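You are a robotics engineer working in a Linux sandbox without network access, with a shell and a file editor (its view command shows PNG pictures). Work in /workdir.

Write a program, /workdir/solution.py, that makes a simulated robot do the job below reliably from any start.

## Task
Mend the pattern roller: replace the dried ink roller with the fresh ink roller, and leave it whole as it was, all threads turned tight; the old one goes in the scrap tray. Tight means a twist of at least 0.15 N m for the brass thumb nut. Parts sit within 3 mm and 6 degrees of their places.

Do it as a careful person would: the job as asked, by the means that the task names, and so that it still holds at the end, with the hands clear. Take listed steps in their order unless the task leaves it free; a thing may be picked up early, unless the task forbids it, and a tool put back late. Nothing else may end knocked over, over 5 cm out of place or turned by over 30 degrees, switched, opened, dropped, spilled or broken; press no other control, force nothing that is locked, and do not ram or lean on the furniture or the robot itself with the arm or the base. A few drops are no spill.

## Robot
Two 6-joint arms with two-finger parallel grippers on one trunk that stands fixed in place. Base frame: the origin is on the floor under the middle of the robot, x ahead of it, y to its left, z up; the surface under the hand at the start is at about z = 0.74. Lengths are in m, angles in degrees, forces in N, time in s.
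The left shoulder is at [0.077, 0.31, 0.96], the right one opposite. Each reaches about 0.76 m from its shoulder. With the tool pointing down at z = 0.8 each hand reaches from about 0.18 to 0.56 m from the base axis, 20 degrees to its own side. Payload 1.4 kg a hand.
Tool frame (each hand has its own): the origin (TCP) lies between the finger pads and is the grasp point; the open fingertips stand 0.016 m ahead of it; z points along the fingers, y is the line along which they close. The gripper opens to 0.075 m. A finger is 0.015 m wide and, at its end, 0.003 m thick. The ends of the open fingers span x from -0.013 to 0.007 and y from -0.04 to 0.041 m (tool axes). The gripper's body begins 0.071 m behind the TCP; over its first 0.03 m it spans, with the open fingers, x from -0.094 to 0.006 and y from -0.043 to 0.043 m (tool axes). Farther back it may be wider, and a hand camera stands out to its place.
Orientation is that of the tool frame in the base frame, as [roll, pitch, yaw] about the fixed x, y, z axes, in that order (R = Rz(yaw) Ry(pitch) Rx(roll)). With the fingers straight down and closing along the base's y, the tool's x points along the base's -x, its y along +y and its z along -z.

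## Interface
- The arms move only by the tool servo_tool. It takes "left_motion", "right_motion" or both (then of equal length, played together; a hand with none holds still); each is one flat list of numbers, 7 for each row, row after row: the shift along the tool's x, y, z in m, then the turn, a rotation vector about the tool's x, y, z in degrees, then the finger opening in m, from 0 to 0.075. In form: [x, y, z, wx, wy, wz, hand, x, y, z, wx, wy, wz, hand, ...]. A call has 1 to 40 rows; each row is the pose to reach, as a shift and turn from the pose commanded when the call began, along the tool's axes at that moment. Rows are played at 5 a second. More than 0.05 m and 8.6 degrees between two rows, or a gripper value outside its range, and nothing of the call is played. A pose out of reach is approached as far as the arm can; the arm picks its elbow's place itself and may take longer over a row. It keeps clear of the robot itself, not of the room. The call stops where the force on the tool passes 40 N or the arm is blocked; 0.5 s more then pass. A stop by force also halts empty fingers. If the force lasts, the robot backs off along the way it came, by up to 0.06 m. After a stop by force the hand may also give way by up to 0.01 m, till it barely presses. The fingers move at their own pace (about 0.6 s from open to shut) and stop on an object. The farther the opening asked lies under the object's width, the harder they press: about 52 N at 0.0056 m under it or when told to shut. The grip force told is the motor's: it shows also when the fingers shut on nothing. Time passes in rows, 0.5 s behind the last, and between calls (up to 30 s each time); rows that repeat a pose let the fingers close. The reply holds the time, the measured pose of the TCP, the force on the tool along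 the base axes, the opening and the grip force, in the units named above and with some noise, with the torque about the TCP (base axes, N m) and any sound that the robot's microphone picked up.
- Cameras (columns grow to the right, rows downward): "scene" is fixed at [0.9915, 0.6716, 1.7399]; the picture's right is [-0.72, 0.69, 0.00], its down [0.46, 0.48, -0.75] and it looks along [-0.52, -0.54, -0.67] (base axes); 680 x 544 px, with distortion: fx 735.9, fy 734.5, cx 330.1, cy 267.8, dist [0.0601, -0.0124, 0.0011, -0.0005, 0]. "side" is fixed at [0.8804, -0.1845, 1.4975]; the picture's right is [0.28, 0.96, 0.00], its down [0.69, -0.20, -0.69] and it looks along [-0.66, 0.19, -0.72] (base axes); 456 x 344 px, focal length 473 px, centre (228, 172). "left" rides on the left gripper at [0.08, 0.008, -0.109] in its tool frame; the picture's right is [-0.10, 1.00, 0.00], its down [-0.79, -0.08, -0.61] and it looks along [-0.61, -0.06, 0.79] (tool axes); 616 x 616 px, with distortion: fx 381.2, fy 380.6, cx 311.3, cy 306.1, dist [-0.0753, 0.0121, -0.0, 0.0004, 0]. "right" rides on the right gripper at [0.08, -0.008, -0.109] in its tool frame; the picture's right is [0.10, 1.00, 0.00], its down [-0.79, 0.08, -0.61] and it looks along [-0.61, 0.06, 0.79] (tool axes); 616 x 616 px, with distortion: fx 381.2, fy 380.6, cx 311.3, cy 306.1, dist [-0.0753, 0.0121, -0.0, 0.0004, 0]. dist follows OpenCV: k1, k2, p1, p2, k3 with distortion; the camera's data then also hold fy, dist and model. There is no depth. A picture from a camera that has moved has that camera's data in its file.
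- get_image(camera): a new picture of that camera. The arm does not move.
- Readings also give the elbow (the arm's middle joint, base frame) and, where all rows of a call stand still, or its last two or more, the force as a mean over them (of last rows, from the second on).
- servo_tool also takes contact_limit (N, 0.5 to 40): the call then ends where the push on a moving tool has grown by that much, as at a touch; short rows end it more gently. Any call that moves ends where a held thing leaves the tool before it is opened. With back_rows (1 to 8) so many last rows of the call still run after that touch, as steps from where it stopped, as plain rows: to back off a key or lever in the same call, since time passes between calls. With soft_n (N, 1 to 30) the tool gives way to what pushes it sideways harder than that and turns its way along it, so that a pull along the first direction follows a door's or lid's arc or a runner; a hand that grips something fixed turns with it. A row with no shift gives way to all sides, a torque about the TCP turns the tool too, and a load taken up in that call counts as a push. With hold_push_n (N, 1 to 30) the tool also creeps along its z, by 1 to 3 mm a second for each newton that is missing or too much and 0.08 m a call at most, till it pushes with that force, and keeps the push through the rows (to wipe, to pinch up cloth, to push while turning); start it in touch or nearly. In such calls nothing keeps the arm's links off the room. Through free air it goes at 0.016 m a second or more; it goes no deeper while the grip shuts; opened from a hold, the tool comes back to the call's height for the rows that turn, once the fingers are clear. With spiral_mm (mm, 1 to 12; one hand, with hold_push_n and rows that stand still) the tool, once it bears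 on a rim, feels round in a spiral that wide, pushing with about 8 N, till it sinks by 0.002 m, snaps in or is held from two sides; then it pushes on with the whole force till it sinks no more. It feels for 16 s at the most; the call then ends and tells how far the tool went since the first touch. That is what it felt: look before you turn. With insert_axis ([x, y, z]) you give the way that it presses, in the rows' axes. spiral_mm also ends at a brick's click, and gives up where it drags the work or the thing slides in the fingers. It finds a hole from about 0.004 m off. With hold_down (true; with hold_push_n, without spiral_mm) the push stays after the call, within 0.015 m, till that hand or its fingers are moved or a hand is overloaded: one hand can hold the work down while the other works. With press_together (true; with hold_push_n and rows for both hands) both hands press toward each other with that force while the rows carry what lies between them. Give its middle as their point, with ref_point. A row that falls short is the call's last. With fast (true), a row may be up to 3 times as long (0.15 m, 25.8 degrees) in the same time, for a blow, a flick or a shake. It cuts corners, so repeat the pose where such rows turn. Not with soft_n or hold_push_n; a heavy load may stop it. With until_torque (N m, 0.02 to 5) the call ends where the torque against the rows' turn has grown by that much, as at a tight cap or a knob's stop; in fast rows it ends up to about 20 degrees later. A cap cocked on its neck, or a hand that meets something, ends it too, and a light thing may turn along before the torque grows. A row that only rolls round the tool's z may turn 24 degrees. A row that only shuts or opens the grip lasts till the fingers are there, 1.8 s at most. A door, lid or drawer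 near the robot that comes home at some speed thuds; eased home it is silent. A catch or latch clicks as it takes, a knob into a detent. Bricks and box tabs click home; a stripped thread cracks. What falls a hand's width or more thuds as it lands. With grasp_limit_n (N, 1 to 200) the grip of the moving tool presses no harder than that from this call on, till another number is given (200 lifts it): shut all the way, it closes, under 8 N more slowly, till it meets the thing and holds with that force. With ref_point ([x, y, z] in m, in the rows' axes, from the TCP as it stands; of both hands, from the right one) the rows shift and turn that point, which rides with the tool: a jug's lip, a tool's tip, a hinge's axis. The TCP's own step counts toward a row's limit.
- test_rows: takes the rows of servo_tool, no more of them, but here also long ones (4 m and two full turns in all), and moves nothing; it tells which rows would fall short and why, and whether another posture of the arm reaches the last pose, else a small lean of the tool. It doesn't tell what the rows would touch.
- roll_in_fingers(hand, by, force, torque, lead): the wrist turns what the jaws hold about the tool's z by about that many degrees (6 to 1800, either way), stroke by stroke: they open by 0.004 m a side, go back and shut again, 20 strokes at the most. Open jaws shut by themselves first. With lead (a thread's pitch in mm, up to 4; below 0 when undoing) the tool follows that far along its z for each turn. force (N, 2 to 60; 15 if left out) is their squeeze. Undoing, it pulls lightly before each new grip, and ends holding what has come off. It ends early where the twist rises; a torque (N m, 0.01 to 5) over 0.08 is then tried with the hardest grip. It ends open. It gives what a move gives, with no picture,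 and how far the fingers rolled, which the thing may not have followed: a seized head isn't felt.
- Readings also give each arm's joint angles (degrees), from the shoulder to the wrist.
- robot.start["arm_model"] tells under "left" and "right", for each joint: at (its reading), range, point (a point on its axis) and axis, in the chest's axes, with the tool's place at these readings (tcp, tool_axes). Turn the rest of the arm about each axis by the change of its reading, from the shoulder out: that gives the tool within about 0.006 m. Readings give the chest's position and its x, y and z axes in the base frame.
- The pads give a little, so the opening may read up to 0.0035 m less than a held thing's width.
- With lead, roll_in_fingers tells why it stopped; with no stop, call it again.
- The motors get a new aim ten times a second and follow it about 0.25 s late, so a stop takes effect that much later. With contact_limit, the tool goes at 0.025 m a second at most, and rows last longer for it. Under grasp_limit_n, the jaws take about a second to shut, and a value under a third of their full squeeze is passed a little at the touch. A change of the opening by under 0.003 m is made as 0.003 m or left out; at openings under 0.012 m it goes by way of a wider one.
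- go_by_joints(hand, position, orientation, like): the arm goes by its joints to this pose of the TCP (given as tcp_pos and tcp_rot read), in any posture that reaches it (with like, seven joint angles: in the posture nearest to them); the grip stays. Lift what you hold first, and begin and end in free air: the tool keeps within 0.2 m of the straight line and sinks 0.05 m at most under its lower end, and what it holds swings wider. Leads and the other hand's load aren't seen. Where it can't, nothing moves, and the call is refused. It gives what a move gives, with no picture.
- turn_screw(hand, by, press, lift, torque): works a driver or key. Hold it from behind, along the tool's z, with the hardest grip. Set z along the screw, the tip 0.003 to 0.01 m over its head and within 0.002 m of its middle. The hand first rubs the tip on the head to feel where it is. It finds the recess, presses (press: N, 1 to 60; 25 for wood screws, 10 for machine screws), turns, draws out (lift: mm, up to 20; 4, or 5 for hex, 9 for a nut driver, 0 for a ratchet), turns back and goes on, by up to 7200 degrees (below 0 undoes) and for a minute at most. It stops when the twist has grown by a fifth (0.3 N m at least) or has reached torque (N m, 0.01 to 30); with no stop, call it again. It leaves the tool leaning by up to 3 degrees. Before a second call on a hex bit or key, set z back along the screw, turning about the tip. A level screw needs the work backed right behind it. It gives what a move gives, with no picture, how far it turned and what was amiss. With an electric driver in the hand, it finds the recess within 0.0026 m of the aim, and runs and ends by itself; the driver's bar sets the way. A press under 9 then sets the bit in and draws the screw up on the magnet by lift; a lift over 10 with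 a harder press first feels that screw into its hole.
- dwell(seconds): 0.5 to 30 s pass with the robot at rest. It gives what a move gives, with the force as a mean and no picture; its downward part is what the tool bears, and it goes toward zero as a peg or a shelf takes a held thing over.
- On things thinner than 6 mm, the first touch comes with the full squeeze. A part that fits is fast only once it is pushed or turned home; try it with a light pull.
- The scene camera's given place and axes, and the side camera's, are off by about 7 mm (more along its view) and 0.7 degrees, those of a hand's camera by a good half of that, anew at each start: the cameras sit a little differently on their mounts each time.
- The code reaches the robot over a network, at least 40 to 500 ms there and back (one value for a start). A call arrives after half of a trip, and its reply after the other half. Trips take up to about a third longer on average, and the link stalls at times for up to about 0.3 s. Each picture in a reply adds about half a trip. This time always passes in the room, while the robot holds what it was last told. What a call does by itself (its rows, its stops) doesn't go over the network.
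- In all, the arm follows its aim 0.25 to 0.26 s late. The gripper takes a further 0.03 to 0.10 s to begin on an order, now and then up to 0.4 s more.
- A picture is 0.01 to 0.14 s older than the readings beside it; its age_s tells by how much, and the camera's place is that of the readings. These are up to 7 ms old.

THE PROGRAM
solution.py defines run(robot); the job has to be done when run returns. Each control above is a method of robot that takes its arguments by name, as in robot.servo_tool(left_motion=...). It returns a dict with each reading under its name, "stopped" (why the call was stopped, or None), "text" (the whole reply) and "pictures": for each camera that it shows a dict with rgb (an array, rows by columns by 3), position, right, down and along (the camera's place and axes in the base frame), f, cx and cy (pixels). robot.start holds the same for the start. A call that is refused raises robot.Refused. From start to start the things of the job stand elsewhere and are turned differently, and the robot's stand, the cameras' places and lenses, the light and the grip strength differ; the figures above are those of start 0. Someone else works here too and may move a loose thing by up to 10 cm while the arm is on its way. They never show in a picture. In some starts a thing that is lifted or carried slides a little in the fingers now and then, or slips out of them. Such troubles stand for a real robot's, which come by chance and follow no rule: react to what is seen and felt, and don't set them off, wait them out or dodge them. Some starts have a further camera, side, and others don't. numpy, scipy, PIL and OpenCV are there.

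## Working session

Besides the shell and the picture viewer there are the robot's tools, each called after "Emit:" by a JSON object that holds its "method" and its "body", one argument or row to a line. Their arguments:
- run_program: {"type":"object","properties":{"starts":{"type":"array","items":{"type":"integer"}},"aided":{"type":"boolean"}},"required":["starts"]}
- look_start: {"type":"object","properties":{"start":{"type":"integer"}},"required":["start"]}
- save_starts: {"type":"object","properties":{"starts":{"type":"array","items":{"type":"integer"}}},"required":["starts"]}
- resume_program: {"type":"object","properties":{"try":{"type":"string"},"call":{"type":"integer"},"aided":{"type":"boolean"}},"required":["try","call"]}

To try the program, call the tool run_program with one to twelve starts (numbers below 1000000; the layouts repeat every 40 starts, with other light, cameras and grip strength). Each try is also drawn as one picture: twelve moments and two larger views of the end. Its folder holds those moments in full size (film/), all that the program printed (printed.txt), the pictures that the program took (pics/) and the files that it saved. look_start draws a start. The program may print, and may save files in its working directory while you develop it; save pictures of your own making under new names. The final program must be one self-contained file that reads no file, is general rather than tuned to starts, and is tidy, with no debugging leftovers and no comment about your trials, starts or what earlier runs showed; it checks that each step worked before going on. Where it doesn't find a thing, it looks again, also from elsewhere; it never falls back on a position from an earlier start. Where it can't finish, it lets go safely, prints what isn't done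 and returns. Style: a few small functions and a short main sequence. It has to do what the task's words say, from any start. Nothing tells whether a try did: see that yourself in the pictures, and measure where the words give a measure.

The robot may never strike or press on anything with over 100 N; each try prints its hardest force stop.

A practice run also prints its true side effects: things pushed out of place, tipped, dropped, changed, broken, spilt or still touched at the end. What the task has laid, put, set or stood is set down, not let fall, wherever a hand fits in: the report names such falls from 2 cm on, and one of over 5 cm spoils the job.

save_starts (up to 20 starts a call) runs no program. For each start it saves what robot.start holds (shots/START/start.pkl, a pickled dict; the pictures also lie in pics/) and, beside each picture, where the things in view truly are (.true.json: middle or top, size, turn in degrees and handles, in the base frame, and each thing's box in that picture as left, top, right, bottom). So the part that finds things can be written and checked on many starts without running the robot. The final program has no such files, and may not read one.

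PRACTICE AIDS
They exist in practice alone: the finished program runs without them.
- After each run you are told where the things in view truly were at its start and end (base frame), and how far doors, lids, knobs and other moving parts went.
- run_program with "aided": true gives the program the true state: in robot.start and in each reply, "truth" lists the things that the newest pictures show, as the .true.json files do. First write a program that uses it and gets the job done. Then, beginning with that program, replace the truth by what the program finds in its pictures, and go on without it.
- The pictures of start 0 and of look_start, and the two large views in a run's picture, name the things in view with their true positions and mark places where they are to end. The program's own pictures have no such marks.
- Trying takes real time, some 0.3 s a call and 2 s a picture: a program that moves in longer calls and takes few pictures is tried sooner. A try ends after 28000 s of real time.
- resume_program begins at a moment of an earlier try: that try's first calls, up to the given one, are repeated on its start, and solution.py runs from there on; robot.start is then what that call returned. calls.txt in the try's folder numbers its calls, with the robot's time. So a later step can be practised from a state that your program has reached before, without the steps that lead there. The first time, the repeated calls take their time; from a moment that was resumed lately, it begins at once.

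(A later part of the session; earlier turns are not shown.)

Emit:
{"method": "run_program", "body": {
  "starts": [5001,5005,5008,5012,5015,5017,5020,5026,5028,5031,5034,5037]
}}

```text
start 5001: the program ran to its end; ended at 888 s after 502 calls; force stops 0; side effects: none; picture: runs/045_start5001/film.png
truly, at the start (base frame, m): stamp wheel middle [0.52, 0.095, 0.77], turned -90.0 degrees; fresh ink roller middle [0.461, 0.198, 0.762], turned -56.0 degrees; side plate middle [0.52, 0.049, 0.788], turned -90.0 degrees; brass thumb nut middle [0.52, 0.007, 0.796], turned -90.0 degrees; dried ink roller middle [0.52, 0.051, 0.77], turned -90.0 degrees; roller scrap top [0.445, -0.165, 0.753], turned -90.0 degrees; scrap tray middle [0.445, -0.165, 0.761], turned -90.0 degrees; pattern roller board middle [0.46, 0.0, 0.75], turned -90.0 degrees; roller frame middle [0.52, 0.003, 0.775], turned -90.0 degrees
truly, at the end (base frame, m): stamp wheel middle [0.522, 0.094, 0.77], turned -91.0 degrees; fresh ink roller middle [0.521, 0.051, 0.77], turned -52.0 degrees; side plate middle [0.52, 0.049, 0.788], turned -91.0 degrees; brass thumb nut middle [0.52, 0.007, 0.796], turned 84.0 degrees; dried ink roller middle [0.446, -0.169, 0.766], turned -66.0 degrees; roller scrap top [0.446, -0.166, 0.753], turned -90.0 degrees; scrap tray middle [0.446, -0.166, 0.761], turned -90.0 degrees; chipboard tag middle [0.594, -0.47, 0.8], turned -90.0 degrees; chipboard tag middle [0.616, -0.47, 0.8], turned -90.0 degrees; chipboard tag middle [0.638, -0.47, 0.8], turned -90.0 degrees; word stamp middle [0.62, -0.33, 0.777], turned -90.0 degrees; glitter jar middle [0.47, 0.71, 0.768], turned -80.0 degrees; tag rack middle [0.63, -0.47, 0.759],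 turned -90.0 degrees
truly, parts that move: tag punch lever turns from 0 (shut) to 26 (open) degrees: -0 at the start, -0 to -0 on the way, -0 at the end
The thumb nut bears a twist of 0.27 N m.
The pattern roller is mended and the dried roller lies in the scrap tray.

start 5005: the program ran to its end; ended at 884 s after 410 calls; force stops 0; side effects: none; picture: runs/045_start5005/film.png
truly, at the start (base frame, m): stamp wheel middle [0.42, 0.195, 0.77], turned -90.0 degrees; fresh ink roller middle [0.32, 0.228, 0.762], turned -81.0 degrees; side plate middle [0.42, 0.149, 0.788], turned -90.0 degrees; brass thumb nut middle [0.42, 0.107, 0.796], turned -90.0 degrees; dried ink roller middle [0.42, 0.151, 0.77], turned -90.0 degrees; roller scrap top [0.345, -0.065, 0.753], turned -90.0 degrees; scrap tray middle [0.345, -0.065, 0.761], turned -90.0 degrees; pattern roller board middle [0.36, 0.1, 0.75], turned -90.0 degrees; roller frame middle [0.42, 0.103, 0.775], turned -90.0 degrees; word stamp middle [0.52, -0.13, 0.777], turned -90.0 degrees; word stamp middle [0.52, -0.23, 0.777], turned -90.0 degrees; ink pad middle [0.57, 0.38, 0.748], turned -90.0 degrees; card offcut middle [0.6, -0.065, 0.741], turned -168.0 degrees; craft mat middle [0.57, 0.12, 0.741], turned -90.0 degrees; chipboard tag middle [0.494, -0.37, 0.8], turned -90.0 degrees; marker middle [0.625, -0.18, 0.747], turned -96.0 degrees
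truly, at the end (base frame, m): stamp wheel middle [0.421, 0.194, 0.77], turned -90.0 degrees; fresh ink roller middle [0.421, 0.151, 0.77], turned -80.0 degrees; side plate middle [0.421, 0.148, 0.788], turned -91.0 degrees; brass thumb nut middle [0.42, 0.107, 0.796], turned 99.0 degrees; dried ink roller middle [0.346, -0.066, 0.766], turned -89.0 degrees; roller scrap top [0.345, -0.065, 0.753], turned -90.0 degrees; chipboard tag middle [0.494, -0.37, 0.8], turned -90.0 degrees; chipboard tag middle [0.516, -0.37, 0.8], turned -90.0 degrees; chipboard tag middle [0.538, -0.37, 0.8], turned -90.0 degrees; tag rack middle [0.53, -0.37, 0.759], turned -90.0 degrees; pattern roller board middle [0.361, 0.1, 0.75], turned -90.0 degrees; chipboard tag middle [0.565, -0.37, 0.8], turned -90.0 degrees; ink pad middle [0.57, 0.38, 0.748], turned -90.0 degrees; roller frame middle [0.42, 0.103, 0.775], turned -91.0 degrees; word stamp middle [0.52, -0.23, 0.777], turned -90.0 degrees; card rack middle [0.55, -0.54, 0.759], turned -90.0 degrees
truly, parts that move: tag punch lever turns from 0 (shut) to 26 (open) degrees: -0 at the start, -0 to -0 on the way, -0 at the end
The thumb nut bears a twist of 0.29 N m.
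The pattern roller is mended and the dried roller lies in the scrap tray.

start 5008: the program ran to its end; ended at 796 s after 398 calls; force stops 0; side effects: none; picture: runs/045_start5008/film.png
truly, at the start (base frame, m): stamp wheel middle [0.37, 0.145, 0.77], turned -90.0 degrees; fresh ink roller middle [0.29, 0.134, 0.762], turned 81.0 degrees; side plate middle [0.37, 0.099, 0.788], turned -90.0 degrees; brass thumb nut middle [0.37, 0.057, 0.796], turned -90.0 degrees; dried ink roller middle [0.37, 0.101, 0.77], turned -90.0 degrees; roller scrap top [0.295, -0.115, 0.753], turned -90.0 degrees; scrap tray middle [0.295, -0.115, 0.761], turned -90.0 degrees; pattern roller board middle [0.31, 0.05, 0.75], turned -90.0 degrees; roller frame middle [0.37, 0.053, 0.775], turned -90.0 degrees; ink pad middle [0.52, 0.33, 0.748], turned -90.0 degrees; word stamp middle [0.47, -0.18, 0.777], turned -90.0 degrees; craft mat middle [0.52, 0.07, 0.741], turned -90.0 degrees; word stamp middle [0.47, -0.28, 0.777], turned -90.0 degrees; card offcut middle [0.55, -0.115, 0.741], turned -168.0 degrees; ink pad middle [0.52, 0.47, 0.748], turned -90.0 degrees; marker middle [0.575, -0.23, 0.747], turned -96.0 degrees
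truly, at the end (base frame, m): stamp wheel middle [0.371, 0.144, 0.77], turned -90.0 degrees; fresh ink roller middle [0.371, 0.101, 0.77], turned 79.0 degrees; side plate middle [0.371, 0.098, 0.788], turned -91.0 degrees; brass thumb nut middle [0.37, 0.056, 0.796], turned 98.0 degrees; dried ink roller middle [0.296, -0.118, 0.766], turned -90.0 degrees; roller scrap top [0.295, -0.115, 0.753], turned -90.0 degrees; chipboard tag middle [0.444, -0.42, 0.8], turned -90.0 degrees; chipboard tag middle [0.466, -0.42, 0.8], turned -90.0 degrees; chipboard tag middle [0.488, -0.42, 0.8], turned -90.0 degrees; tag rack middle [0.48, -0.42, 0.759], turned -90.0 degrees; chipboard tag middle [0.515, -0.42, 0.8], turned -90.0 degrees; word stamp middle [0.47, -0.28, 0.777], turned -90.0 degrees; ink pad middle [0.52, 0.33, 0.748], turned -90.0 degrees; scrap tray middle [0.295, -0.115, 0.761], turned -90.0 degrees; word stamp middle [0.47, -0.18, 0.777], turned -90.0 degrees; card rack middle [0.5, -0.59, 0.759], turned -90.0 degrees
truly, parts that move: tag punch lever turns from 0 (shut) to 26 (open) degrees: -0 at the start, -0 to -0 on the way, -0 at the end
The thumb nut bears a twist of 0.31 N m.
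The pattern roller is mended and the dried roller lies in the scrap tray.

start 5012: the program ran to its end; ended at 861 s after 415 calls; force stops 0; side effects: none; picture: runs/045_start5012/film.png
truly, at the start (base frame, m): stamp wheel middle [0.47, 0.045, 0.77], turned -90.0 degrees; fresh ink roller middle [0.376, 0.157, 0.762], turned -77.0 degrees; side plate middle [0.47, -0.001, 0.788], turned -90.0 degrees; brass thumb nut middle [0.47, -0.043, 0.796], turned -90.0 degrees; dried ink roller middle [0.47, 0.001, 0.77], turned -90.0 degrees; roller scrap top [0.395, -0.215, 0.753], turned -90.0 degrees; scrap tray middle [0.395, -0.215, 0.761], turned -90.0 degrees; pattern roller board middle [0.41, -0.05, 0.75], turned -90.0 degrees; roller frame middle [0.47, -0.047, 0.775], turned -90.0 degrees; word stamp middle [0.57, -0.28, 0.777], turned -90.0 degrees; ink pad middle [0.62, 0.23, 0.748], turned -90.0 degrees; craft mat middle [0.62, -0.03, 0.741], turned -90.0 degrees; word stamp middle [0.57, -0.38, 0.777], turned -90.0 degrees; card offcut middle [0.65, -0.215, 0.741], turned -168.0 degrees; ink pad middle [0.62, 0.37, 0.748], turned -90.0 degrees
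truly, at the end (base frame, m): stamp wheel middle [0.471, 0.044, 0.77], turned -91.0 degrees; fresh ink roller middle [0.47, 0.001, 0.77], turned -76.0 degrees; side plate middle [0.47, -0.001, 0.788], turned -91.0 degrees; brass thumb nut middle [0.47, -0.043, 0.796], turned 101.0 degrees; dried ink roller middle [0.394, -0.215, 0.766], turned -90.0 degrees; roller scrap top [0.395, -0.215, 0.753], turned -90.0 degrees; scrap tray middle [0.395, -0.215, 0.761], turned -90.0 degrees; chipboard tag middle [0.544, -0.52, 0.8], turned -90.0 degrees; chipboard tag middle [0.566, -0.52, 0.8], turned -90.0 degrees; word stamp middle [0.57, -0.38, 0.777], turned -90.0 degrees; word stamp middle [0.57, -0.28, 0.777], turned -90.0 degrees; chipboard tag middle [0.588, -0.52, 0.8], turned -90.0 degrees; tag rack middle [0.58, -0.52, 0.759], turned -90.0 degrees; pattern roller board middle [0.41, -0.05, 0.75], turned -90.0 degrees
truly, parts that move: tag punch lever turns from 0 (shut) to 26 (open) degrees: -0 at the start, -0 to -0 on the way, -0 at the end
The thumb nut bears a twist of 0.29 N m.
The pattern roller is mended and the dried roller lies in the scrap tray.

start 5015: the program ran to its end; ended at 860 s after 438 calls; force stops 0; side effects: none; picture: runs/045_start5015/film.png
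truly, at the start (base frame, m): stamp wheel middle [0.52, 0.145, 0.77], turned -90.0 degrees; fresh ink roller middle [0.457, 0.297, 0.754], turned 6.0 degrees; side plate middle [0.52, 0.099, 0.788], turned -90.0 degrees; brass thumb nut middle [0.52, 0.057, 0.796], turned -90.0 degrees; dried ink roller middle [0.52, 0.101, 0.77], turned -90.0 degrees; roller scrap top [0.445, -0.115, 0.753], turned -90.0 degrees; scrap tray middle [0.445, -0.115, 0.761], turned -90.0 degrees; pattern roller board middle [0.46, 0.05, 0.75], turned -90.0 degrees; roller frame middle [0.52, 0.053, 0.775], turned -90.0 degrees; glitter jar middle [0.47, 0.76, 0.768], turned -80.0 degrees; word stamp middle [0.62, -0.18, 0.777], turned -90.0 degrees
truly, at the end (base frame, m): stamp wheel middle [0.521, 0.145, 0.77], turned -90.0 degrees; fresh ink roller middle [0.52, 0.101, 0.77], turned 14.0 degrees; side plate middle [0.52, 0.099, 0.788], turned -90.0 degrees; brass thumb nut middle [0.52, 0.057, 0.796], turned 96.0 degrees; dried ink roller middle [0.443, -0.12, 0.766], turned -91.0 degrees; roller scrap top [0.445, -0.115, 0.753], turned -90.0 degrees; scrap tray middle [0.445, -0.115, 0.761], turned -90.0 degrees; chipboard tag middle [0.594, -0.42, 0.8], turned -90.0 degrees; chipboard tag middle [0.616, -0.42, 0.8], turned -90.0 degrees; word stamp middle [0.62, -0.28, 0.777], turned -90.0 degrees; tag rack middle [0.63, -0.42, 0.759], turned -90.0 degrees
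truly, parts that move: tag punch lever turns from 0 (shut) to 26 (open) degrees: -0 at the start, -0 to -0 on the way, -0 at the end
The thumb nut bears a twist of 0.27 N m.
The pattern roller is mended and the dried roller lies in the scrap tray.

start 5017: the program ran to its end; ended at 962 s after 482 calls; force stops 0; side effects: none; picture: runs/045_start5017/film.png
truly, at the start (base frame, m): stamp wheel middle [0.42, 0.095, 0.77], turned -90.0 degrees; fresh ink roller middle [0.267, 0.187, 0.762], turned 108.0 degrees; side plate middle [0.42, 0.049, 0.788], turned -90.0 degrees; brass thumb nut middle [0.42, 0.007, 0.796], turned -90.0 degrees; dried ink roller middle [0.42, 0.051, 0.77], turned -90.0 degrees; roller scrap top [0.345, -0.165, 0.753], turned -90.0 degrees; scrap tray middle [0.345, -0.165, 0.761], turned -90.0 degrees; pattern roller board middle [0.36, 0.0, 0.75], turned -90.0 degrees; roller frame middle [0.42, 0.003, 0.775], turned -90.0 degrees; word stamp middle [0.52, -0.23, 0.777], turned -90.0 degrees; ink pad middle [0.57, 0.28, 0.748], turned -90.0 degrees; word stamp middle [0.52, -0.33, 0.777], turned -90.0 degrees; craft mat middle [0.57, 0.02, 0.741], turned -90.0 degrees; card offcut middle [0.6, -0.165, 0.741], turned -168.0 degrees; ink pad middle [0.57, 0.42, 0.748], turned -90.0 degrees; marker middle [0.625, -0.28, 0.747], turned -96.0 degrees
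truly, at the end (base frame, m): stamp wheel middle [0.421, 0.094, 0.77], turned -90.0 degrees; fresh ink roller middle [0.421, 0.051, 0.77], turned 107.0 degrees; side plate middle [0.421, 0.049, 0.788], turned -91.0 degrees; brass thumb nut middle [0.42, 0.006, 0.796], turned 104.0 degrees; dried ink roller middle [0.348, -0.166, 0.766], turned -89.0 degrees; roller scrap top [0.345, -0.165, 0.753], turned -90.0 degrees; scrap tray middle [0.345, -0.165, 0.761], turned -90.0 degrees; word stamp middle [0.52, -0.33, 0.777], turned -90.0 degrees; tag rack middle [0.53, -0.47, 0.759], turned -90.0 degrees; chipboard tag middle [0.565, -0.47, 0.8], turned -90.0 degrees; word stamp middle [0.52, -0.23, 0.777], turned -90.0 degrees; glitter jar middle [0.37, 0.71, 0.768], turned -80.0 degrees; ink pad middle [0.57, 0.28, 0.748], turned -90.0 degrees; glue bottle middle [0.45, 0.7, 0.8], turned -110.0 degrees; card rack middle [0.55, -0.64, 0.759], turned -90.0 degrees
truly, parts that move: tag punch lever turns from 0 (shut) to 26 (open) degrees: -0 at the start, -0 to -0 on the way, -0 at the end; eyelet press handle turns from 0 (shut) to 60 (open) degrees: -0 at the start, -0 to -0 on the way, -0 at the end
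The side plate slipped out of the fingers.
The thumb nut bears a twist of 0.29 N m.
The pattern roller is mended and the dried roller lies in the scrap tray.

start 5020: the program ran to its end; ended at 786 s after 423 calls; force stops 0; side effects: none; picture: runs/045_start5020/film.png
truly, at the start (base frame, m): stamp wheel middle [0.37, 0.145, 0.77], turned -90.0 degrees; fresh ink roller middle [0.3, 0.164, 0.762], turned -175.0 degrees; side plate middle [0.37, 0.099, 0.788], turned -90.0 degrees; brass thumb nut middle [0.37, 0.057, 0.796], turned -90.0 degrees; dried ink roller middle [0.37, 0.101, 0.77], turned -90.0 degrees; roller scrap top [0.295, -0.115, 0.753], turned -90.0 degrees; scrap tray middle [0.295, -0.115, 0.761], turned -90.0 degrees; pattern roller board middle [0.31, 0.05, 0.75], turned -90.0 degrees; roller frame middle [0.37, 0.053, 0.775], turned -90.0 degrees; ink pad middle [0.52, 0.33, 0.748], turned -90.0 degrees; word stamp middle [0.47, -0.18, 0.777], turned -90.0 degrees; craft mat middle [0.52, 0.07, 0.741], turned -90.0 degrees; card offcut middle [0.55, -0.115, 0.741], turned -168.0 degrees; word stamp middle [0.47, -0.28, 0.777], turned -90.0 degrees; ink pad middle [0.52, 0.47, 0.748], turned -90.0 degrees; marker middle [0.575, -0.23, 0.747], turned -96.0 degrees
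truly, at the end (base frame, m): stamp wheel middle [0.371, 0.144, 0.77], turned -91.0 degrees; fresh ink roller middle [0.371, 0.101, 0.77], turned -176.0 degrees; side plate middle [0.371, 0.099, 0.788], turned -90.0 degrees; brass thumb nut middle [0.37, 0.057, 0.796], turned 93.0 degrees; dried ink roller middle [0.297, -0.117, 0.766], turned -90.0 degrees; roller scrap top [0.295, -0.115, 0.753], turned -90.0 degrees; chipboard tag middle [0.445, -0.42, 0.8], turned -90.0 degrees; chipboard tag middle [0.467, -0.42, 0.8], turned -90.0 degrees; chipboard tag middle [0.489, -0.42, 0.8], turned -90.0 degrees; word stamp middle [0.47, -0.28, 0.777], turned -90.0 degrees; scrap tray middle [0.295, -0.115, 0.761], turned -90.0 degrees; tag rack middle [0.48, -0.42, 0.759], turned -90.0 degrees; chipboard tag middle [0.515, -0.42, 0.8], turned -90.0 degrees; ink pad middle [0.52, 0.47, 0.748], turned -90.0 degrees; ink pad middle [0.52, 0.33, 0.748], turned -90.0 degrees; word stamp middle [0.47, -0.18, 0.777], turned -90.0 degrees
truly, parts that move: tag punch lever turns from 0 (shut) to 26 (open) degrees: -0 at the start, -0 to -0 on the way, -0 at the end
The thumb nut bears a twist of 0.30 N m.
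The pattern roller is mended and the dried roller lies in the scrap tray.

start 5026: the program ran to its end; ended at 925 s after 450 calls; force stops 0; side effects: none; picture: runs/045_start5026/film.png
truly, at the start (base frame, m): stamp wheel middle [0.47, 0.095, 0.77], turned -90.0 degrees; fresh ink roller middle [0.506, 0.167, 0.762], turned 108.0 degrees; side plate middle [0.47, 0.049, 0.788], turned -90.0 degrees; brass thumb nut middle [0.47, 0.007, 0.796], turned -90.0 degrees; dried ink roller middle [0.47, 0.051, 0.77], turned -90.0 degrees; roller scrap top [0.395, -0.165, 0.753], turned -90.0 degrees; scrap tray middle [0.395, -0.165, 0.761], turned -90.0 degrees; pattern roller board middle [0.41, 0.0, 0.75], turned -90.0 degrees; roller frame middle [0.47, 0.003, 0.775], turned -90.0 degrees; word stamp middle [0.57, -0.23, 0.777], turned -90.0 degrees; glitter jar middle [0.42, 0.71, 0.768], turned -80.0 degrees; craft mat middle [0.62, 0.02, 0.741], turned -90.0 degrees; word stamp middle [0.57, -0.33, 0.777], turned -90.0 degrees; glue bottle middle [0.5, 0.7, 0.8], turned -110.0 degrees; card offcut middle [0.65, -0.165, 0.741], turned -168.0 degrees; note card middle [0.567, 0.57, 0.741], turned -90.0 degrees
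truly, at the end (base frame, m): stamp wheel middle [0.47, 0.094, 0.77], turned -90.0 degrees; fresh ink roller middle [0.47, 0.051, 0.77], turned 65.0 degrees; side plate middle [0.47, 0.049, 0.788], turned -91.0 degrees; brass thumb nut middle [0.47, 0.006, 0.796], turned 106.0 degrees; dried ink roller middle [0.395, -0.167, 0.766], turned -81.0 degrees; roller scrap top [0.395, -0.165, 0.753], turned -90.0 degrees; scrap tray middle [0.395, -0.165, 0.761], turned -90.0 degrees; chipboard tag middle [0.545, -0.47, 0.8], turned -90.0 degrees; chipboard tag middle [0.567, -0.47, 0.8], turned -90.0 degrees; word stamp middle [0.57, -0.33, 0.777], turned -90.0 degrees; chipboard tag middle [0.589, -0.47, 0.8], turned -90.0 degrees; tag rack middle [0.58, -0.47, 0.759], turned -90.0 degrees; chipboard tag middle [0.615, -0.47, 0.8], turned -90.0 degrees; word stamp middle [0.57, -0.23, 0.777], turned -90.0 degrees
truly, parts that move: tag punch lever turns from 0 (shut) to 26 (open) degrees: -0 at the start, -0 to -0 on the way, -0 at the end
The fresh roller slipped out of the fingers.
The thumb nut bears a twist of 0.28 N m.
The pattern roller is mended and the dried roller lies in the scrap tray.

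start 5028: the program ran to its end; ended at 856 s after 401 calls; force stops 0; side effects: none; picture: runs/045_start5028/film.png
truly, at the start (base frame, m): stamp wheel middle [0.42, 0.095, 0.77], turned -90.0 degrees; fresh ink roller middle [0.375, 0.192, 0.762], turned -56.0 degrees; side plate middle [0.42, 0.049, 0.788], turned -90.0 degrees; brass thumb nut middle [0.42, 0.007, 0.796], turned -90.0 degrees; dried ink roller middle [0.42, 0.051, 0.77], turned -90.0 degrees; roller scrap top [0.345, -0.165, 0.753], turned -90.0 degrees; scrap tray middle [0.345, -0.165, 0.761], turned -90.0 degrees; pattern roller board middle [0.36, 0.0, 0.75], turned -90.0 degrees; roller frame middle [0.42, 0.003, 0.775], turned -90.0 degrees; ink pad middle [0.57, 0.28, 0.748], turned -90.0 degrees; craft mat middle [0.57, 0.02, 0.741], turned -90.0 degrees; word stamp middle [0.52, -0.23, 0.777], turned -90.0 degrees; word stamp middle [0.52, -0.33, 0.777], turned -90.0 degrees; card offcut middle [0.6, -0.165, 0.741], turned -168.0 degrees; ink pad middle [0.57, 0.42, 0.748], turned -90.0 degrees
truly, at the end (base frame, m): stamp wheel middle [0.421, 0.095, 0.77], turned -90.0 degrees; fresh ink roller middle [0.421, 0.052, 0.77], turned -56.0 degrees; side plate middle [0.421, 0.05, 0.788], turned -91.0 degrees; brass thumb nut middle [0.42, 0.007, 0.796], turned 110.0 degrees; dried ink roller middle [0.345, -0.166, 0.766], turned -89.0 degrees; roller scrap top [0.345, -0.165, 0.753], turned -90.0 degrees; chipboard tag middle [0.495, -0.47, 0.8], turned -90.0 degrees; scrap tray middle [0.345, -0.165, 0.761], turned -90.0 degrees; chipboard tag middle [0.517, -0.47, 0.8], turned -90.0 degrees; chipboard tag middle [0.539, -0.47, 0.8], turned -90.0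 degrees; word stamp middle [0.52, -0.33, 0.777], turned -90.0 degrees; tag rack middle [0.53, -0.47, 0.759], turned -90.0 degrees; chipboard tag middle [0.565, -0.47, 0.8], turned -90.0 degrees; word stamp middle [0.52, -0.23, 0.777], turned -90.0 degrees; ink pad middle [0.57, 0.42, 0.748], turned -90.0 degrees; ink pad middle [0.57, 0.28, 0.748], turned -90.0 degrees
truly, parts that move: tag punch lever turns from 0 (shut) to 26 (open) degrees: -0 at the start, -0 to -0 on the way, -0 at the end
The thumb nut bears a twist of 0.28 N m.
The pattern roller is mended and the dried roller lies in the scrap tray.

start 5031: the program ran to its end; ended at 972 s after 469 calls; force stops 0; side effects: none; picture: runs/045_start5031/film.png
truly, at the start (base frame, m): stamp wheel middle [0.42, 0.095, 0.77], turned -90.0 degrees; fresh ink roller middle [0.486, 0.184, 0.754], turned -95.0 degrees; side plate middle [0.42, 0.049, 0.788], turned -90.0 degrees; brass thumb nut middle [0.42, 0.007, 0.796], turned -90.0 degrees; dried ink roller middle [0.42, 0.051, 0.77], turned -90.0 degrees; roller scrap top [0.345, -0.165, 0.753], turned -90.0 degrees; scrap tray middle [0.345, -0.165, 0.761], turned -90.0 degrees; pattern roller board middle [0.36, 0.0, 0.75], turned -90.0 degrees; roller frame middle [0.42, 0.003, 0.775], turned -90.0 degrees; word stamp middle [0.52, -0.23, 0.777], turned -90.0 degrees; glitter jar middle [0.37, 0.71, 0.768], turned -80.0 degrees; glue bottle middle [0.45, 0.7, 0.8], turned -110.0 degrees; craft mat middle [0.57, 0.02, 0.741], turned -90.0 degrees; note card middle [0.517, 0.57, 0.741], turned -90.0 degrees; card offcut middle [0.6, -0.165, 0.741], turned -168.0 degrees; word stamp middle [0.52, -0.33, 0.777], turned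 -90.0 degrees
truly, at the end (base frame, m): stamp wheel middle [0.421, 0.096, 0.77], turned -89.0 degrees; fresh ink roller middle [0.421, 0.052, 0.77], turned 25.0 degrees; side plate middle [0.421, 0.05, 0.788], turned -90.0 degrees; brass thumb nut middle [0.42, 0.007, 0.796], turned 99.0 degrees; dried ink roller middle [0.346, -0.167, 0.766], turned -69.0 degrees; roller scrap top [0.345, -0.165, 0.753], turned -90.0 degrees; chipboard tag middle [0.495, -0.47, 0.8], turned -90.0 degrees; scrap tray middle [0.345, -0.165, 0.761], turned -90.0 degrees; chipboard tag middle [0.517, -0.47, 0.8], turned -90.0 degrees; chipboard tag middle [0.539, -0.47, 0.8], turned -90.0 degrees; word stamp middle [0.52, -0.33, 0.777], turned -90.0 degrees; tag rack middle [0.53, -0.47, 0.759], turned -90.0 degrees; chipboard tag middle [0.565, -0.47, 0.8], turned -90.0 degrees; word stamp middle [0.52, -0.23, 0.777], turned -90.0 degrees; ink pad middle [0.57, 0.42, 0.748], turned -90.0 degrees; note card middle [0.517, 0.57, 0.741], turned -90.0 degrees
truly, parts that move: tag punch lever turns from 0 (shut) to 26 (open) degrees: -0 at the start, -0 to -0 on the way, -0 at the end
The thumb nut bears a twist of 0.31 N m.
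The pattern roller is mended and the dried roller lies in the scrap tray.

start 5034: the program ran to its end; ended at 887 s after 454 calls; force stops 0; side effects: none; picture: runs/045_start5034/film.png
truly, at the start (base frame, m): stamp wheel middle [0.47, 0.145, 0.77], turned -90.0 degrees; fresh ink roller middle [0.324, 0.185, 0.762], turned 61.0 degrees; side plate middle [0.47, 0.099, 0.788], turned -90.0 degrees; brass thumb nut middle [0.47, 0.057, 0.796], turned -90.0 degrees; dried ink roller middle [0.47, 0.101, 0.77], turned -90.0 degrees; roller scrap top [0.395, -0.115, 0.753], turned -90.0 degrees; scrap tray middle [0.395, -0.115, 0.761], turned -90.0 degrees; pattern roller board middle [0.41, 0.05, 0.75], turned -90.0 degrees; roller frame middle [0.47, 0.053, 0.775], turned -90.0 degrees; word stamp middle [0.57, -0.18, 0.777], turned -90.0 degrees; word stamp middle [0.57, -0.28, 0.777], turned -90.0 degrees; ink pad middle [0.62, 0.33, 0.748], turned -90.0 degrees; card offcut middle [0.65, -0.115, 0.741], turned -168.0 degrees; chipboard tag middle [0.544, -0.42, 0.8], turned -90.0 degrees; craft mat middle [0.62, 0.07, 0.741], turned -90.0 degrees; chipboard tag middle [0.566, -0.42, 0.8], turned -90.0 degrees
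truly, at the end (base frame, m): stamp wheel middle [0.471, 0.146, 0.77], turned -91.0 degrees; fresh ink roller middle [0.47, 0.102, 0.77], turned 14.0 degrees; side plate middle [0.47, 0.1, 0.788], turned -91.0 degrees; brass thumb nut middle [0.47, 0.058, 0.796], turned 97.0 degrees; dried ink roller middle [0.395, -0.116, 0.766], turned -89.0 degrees; roller scrap top [0.395, -0.115, 0.753], turned -90.0 degrees; chipboard tag middle [0.544, -0.42, 0.8], turned -90.0 degrees; chipboard tag middle [0.566, -0.42, 0.8], turned -90.0 degrees; scrap tray middle [0.395, -0.115, 0.761], turned -90.0 degrees; word stamp middle [0.57, -0.28, 0.777], turned -90.0 degrees; tag rack middle [0.58, -0.42, 0.759], turned -90.0 degrees; ink pad middle [0.62, 0.47, 0.748], turned -90.0 degrees; word stamp middle [0.57, -0.18, 0.777], turned -90.0 degrees; ink pad middle [0.62, 0.33, 0.748], turned -90.0 degrees; glitter jar middle [0.42, 0.76, 0.768], turned -80.0 degrees; note card middle [0.567, 0.62, 0.741], turned -90.0 degrees
truly, parts that move: tag punch lever turns from 0 (shut) to 26 (open) degrees: -0 at the start, -0 to -0 on the way, -0 at the end
The thumb nut bears a twist of 0.29 N m.
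The pattern roller is mended and the dried roller lies in the scrap tray.

start 5037: the program ran to its end; ended at 824 s after 425 calls; force stops 0; side effects: none; picture: runs/045_start5037/film.png
truly, at the start (base frame, m): stamp wheel middle [0.47, 0.045, 0.77], turned -90.0 degrees; fresh ink roller middle [0.349, 0.141, 0.762], turned -175.0 degrees; side plate middle [0.47, -0.001, 0.788], turned -90.0 degrees; brass thumb nut middle [0.47, -0.043, 0.796], turned -90.0 degrees; dried ink roller middle [0.47, 0.001, 0.77], turned -90.0 degrees; roller scrap top [0.395, -0.215, 0.753], turned -90.0 degrees; scrap tray middle [0.395, -0.215, 0.761], turned -90.0 degrees; pattern roller board middle [0.41, -0.05, 0.75], turned -90.0 degrees; roller frame middle [0.47, -0.047, 0.775], turned -90.0 degrees; word stamp middle [0.57, -0.28, 0.777], turned -90.0 degrees; ink pad middle [0.62, 0.23, 0.748], turned -90.0 degrees; craft mat middle [0.62, -0.03, 0.741], turned -90.0 degrees; word stamp middle [0.57, -0.38, 0.777], turned -90.0 degrees; card offcut middle [0.65, -0.215, 0.741], turned -168.0 degrees; ink pad middle [0.62, 0.37, 0.748], turned -90.0 degrees
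truly, at the end (base frame, m): stamp wheel middle [0.471, 0.044, 0.77], turned -91.0 degrees; fresh ink roller middle [0.47, 0.001, 0.77], turned -176.0 degrees; side plate middle [0.47, -0.001, 0.788], turned -91.0 degrees; brass thumb nut middle [0.47, -0.043, 0.796], turned 94.0 degrees; dried ink roller middle [0.395, -0.215, 0.766], turned -91.0 degrees; roller scrap top [0.395, -0.215, 0.753], turned -90.0 degrees; scrap tray middle [0.395, -0.215, 0.761], turned -90.0 degrees; chipboard tag middle [0.544, -0.52, 0.8], turned -90.0 degrees; chipboard tag middle [0.566, -0.52, 0.8], turned -90.0 degrees; word stamp middle [0.57, -0.38, 0.777], turned -90.0 degrees; tag rack middle [0.58, -0.52, 0.759], turned -90.0 degrees; word stamp middle [0.57, -0.28, 0.777], turned -90.0 degrees; ink pad middle [0.62, 0.37, 0.748], turned -90.0 degrees; note card middle [0.567, 0.52, 0.741], turned -90.0 degrees; ink pad middle [0.62, 0.23, 0.748], turned -90.0 degrees
truly, parts that move: tag punch lever turns from 0 (shut) to 26 (open) degrees: -0 at the start, -0 to -0 on the way, -0 at the end
The thumb nut bears a twist of 0.30 N m.
The pattern roller is mended and the dried roller lies in the scrap tray.
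```

View /workdir/runs/045_start5026/film.png

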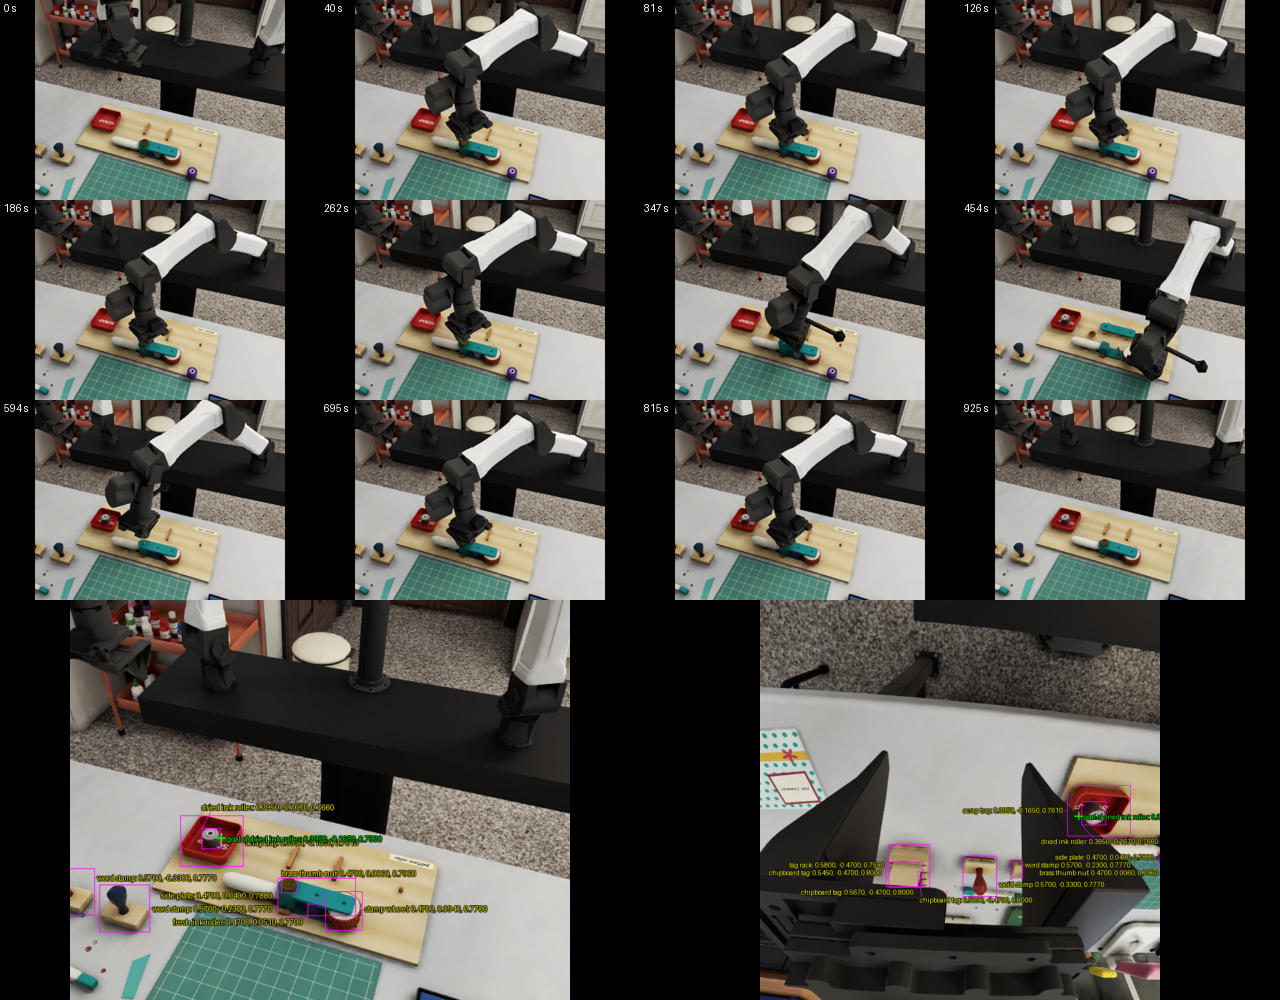

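```bash
cd /workdir; cmp solution.py runs/045_start5037/solution.py && echo same; grep -nE "^(import|from) " solution.py
```

```text
same
8:from collections import namedtuple
9:from contextlib import suppress
10:from functools import lru_cache
11:from itertools import islice, product
12:from operator import itemgetter
14:import cv2
15:import numpy as np
16:from scipy.ndimage import gaussian_filter1d
17:from scipy.spatial import ConvexHull
18:from scipy.spatial.transform import Rotation
```

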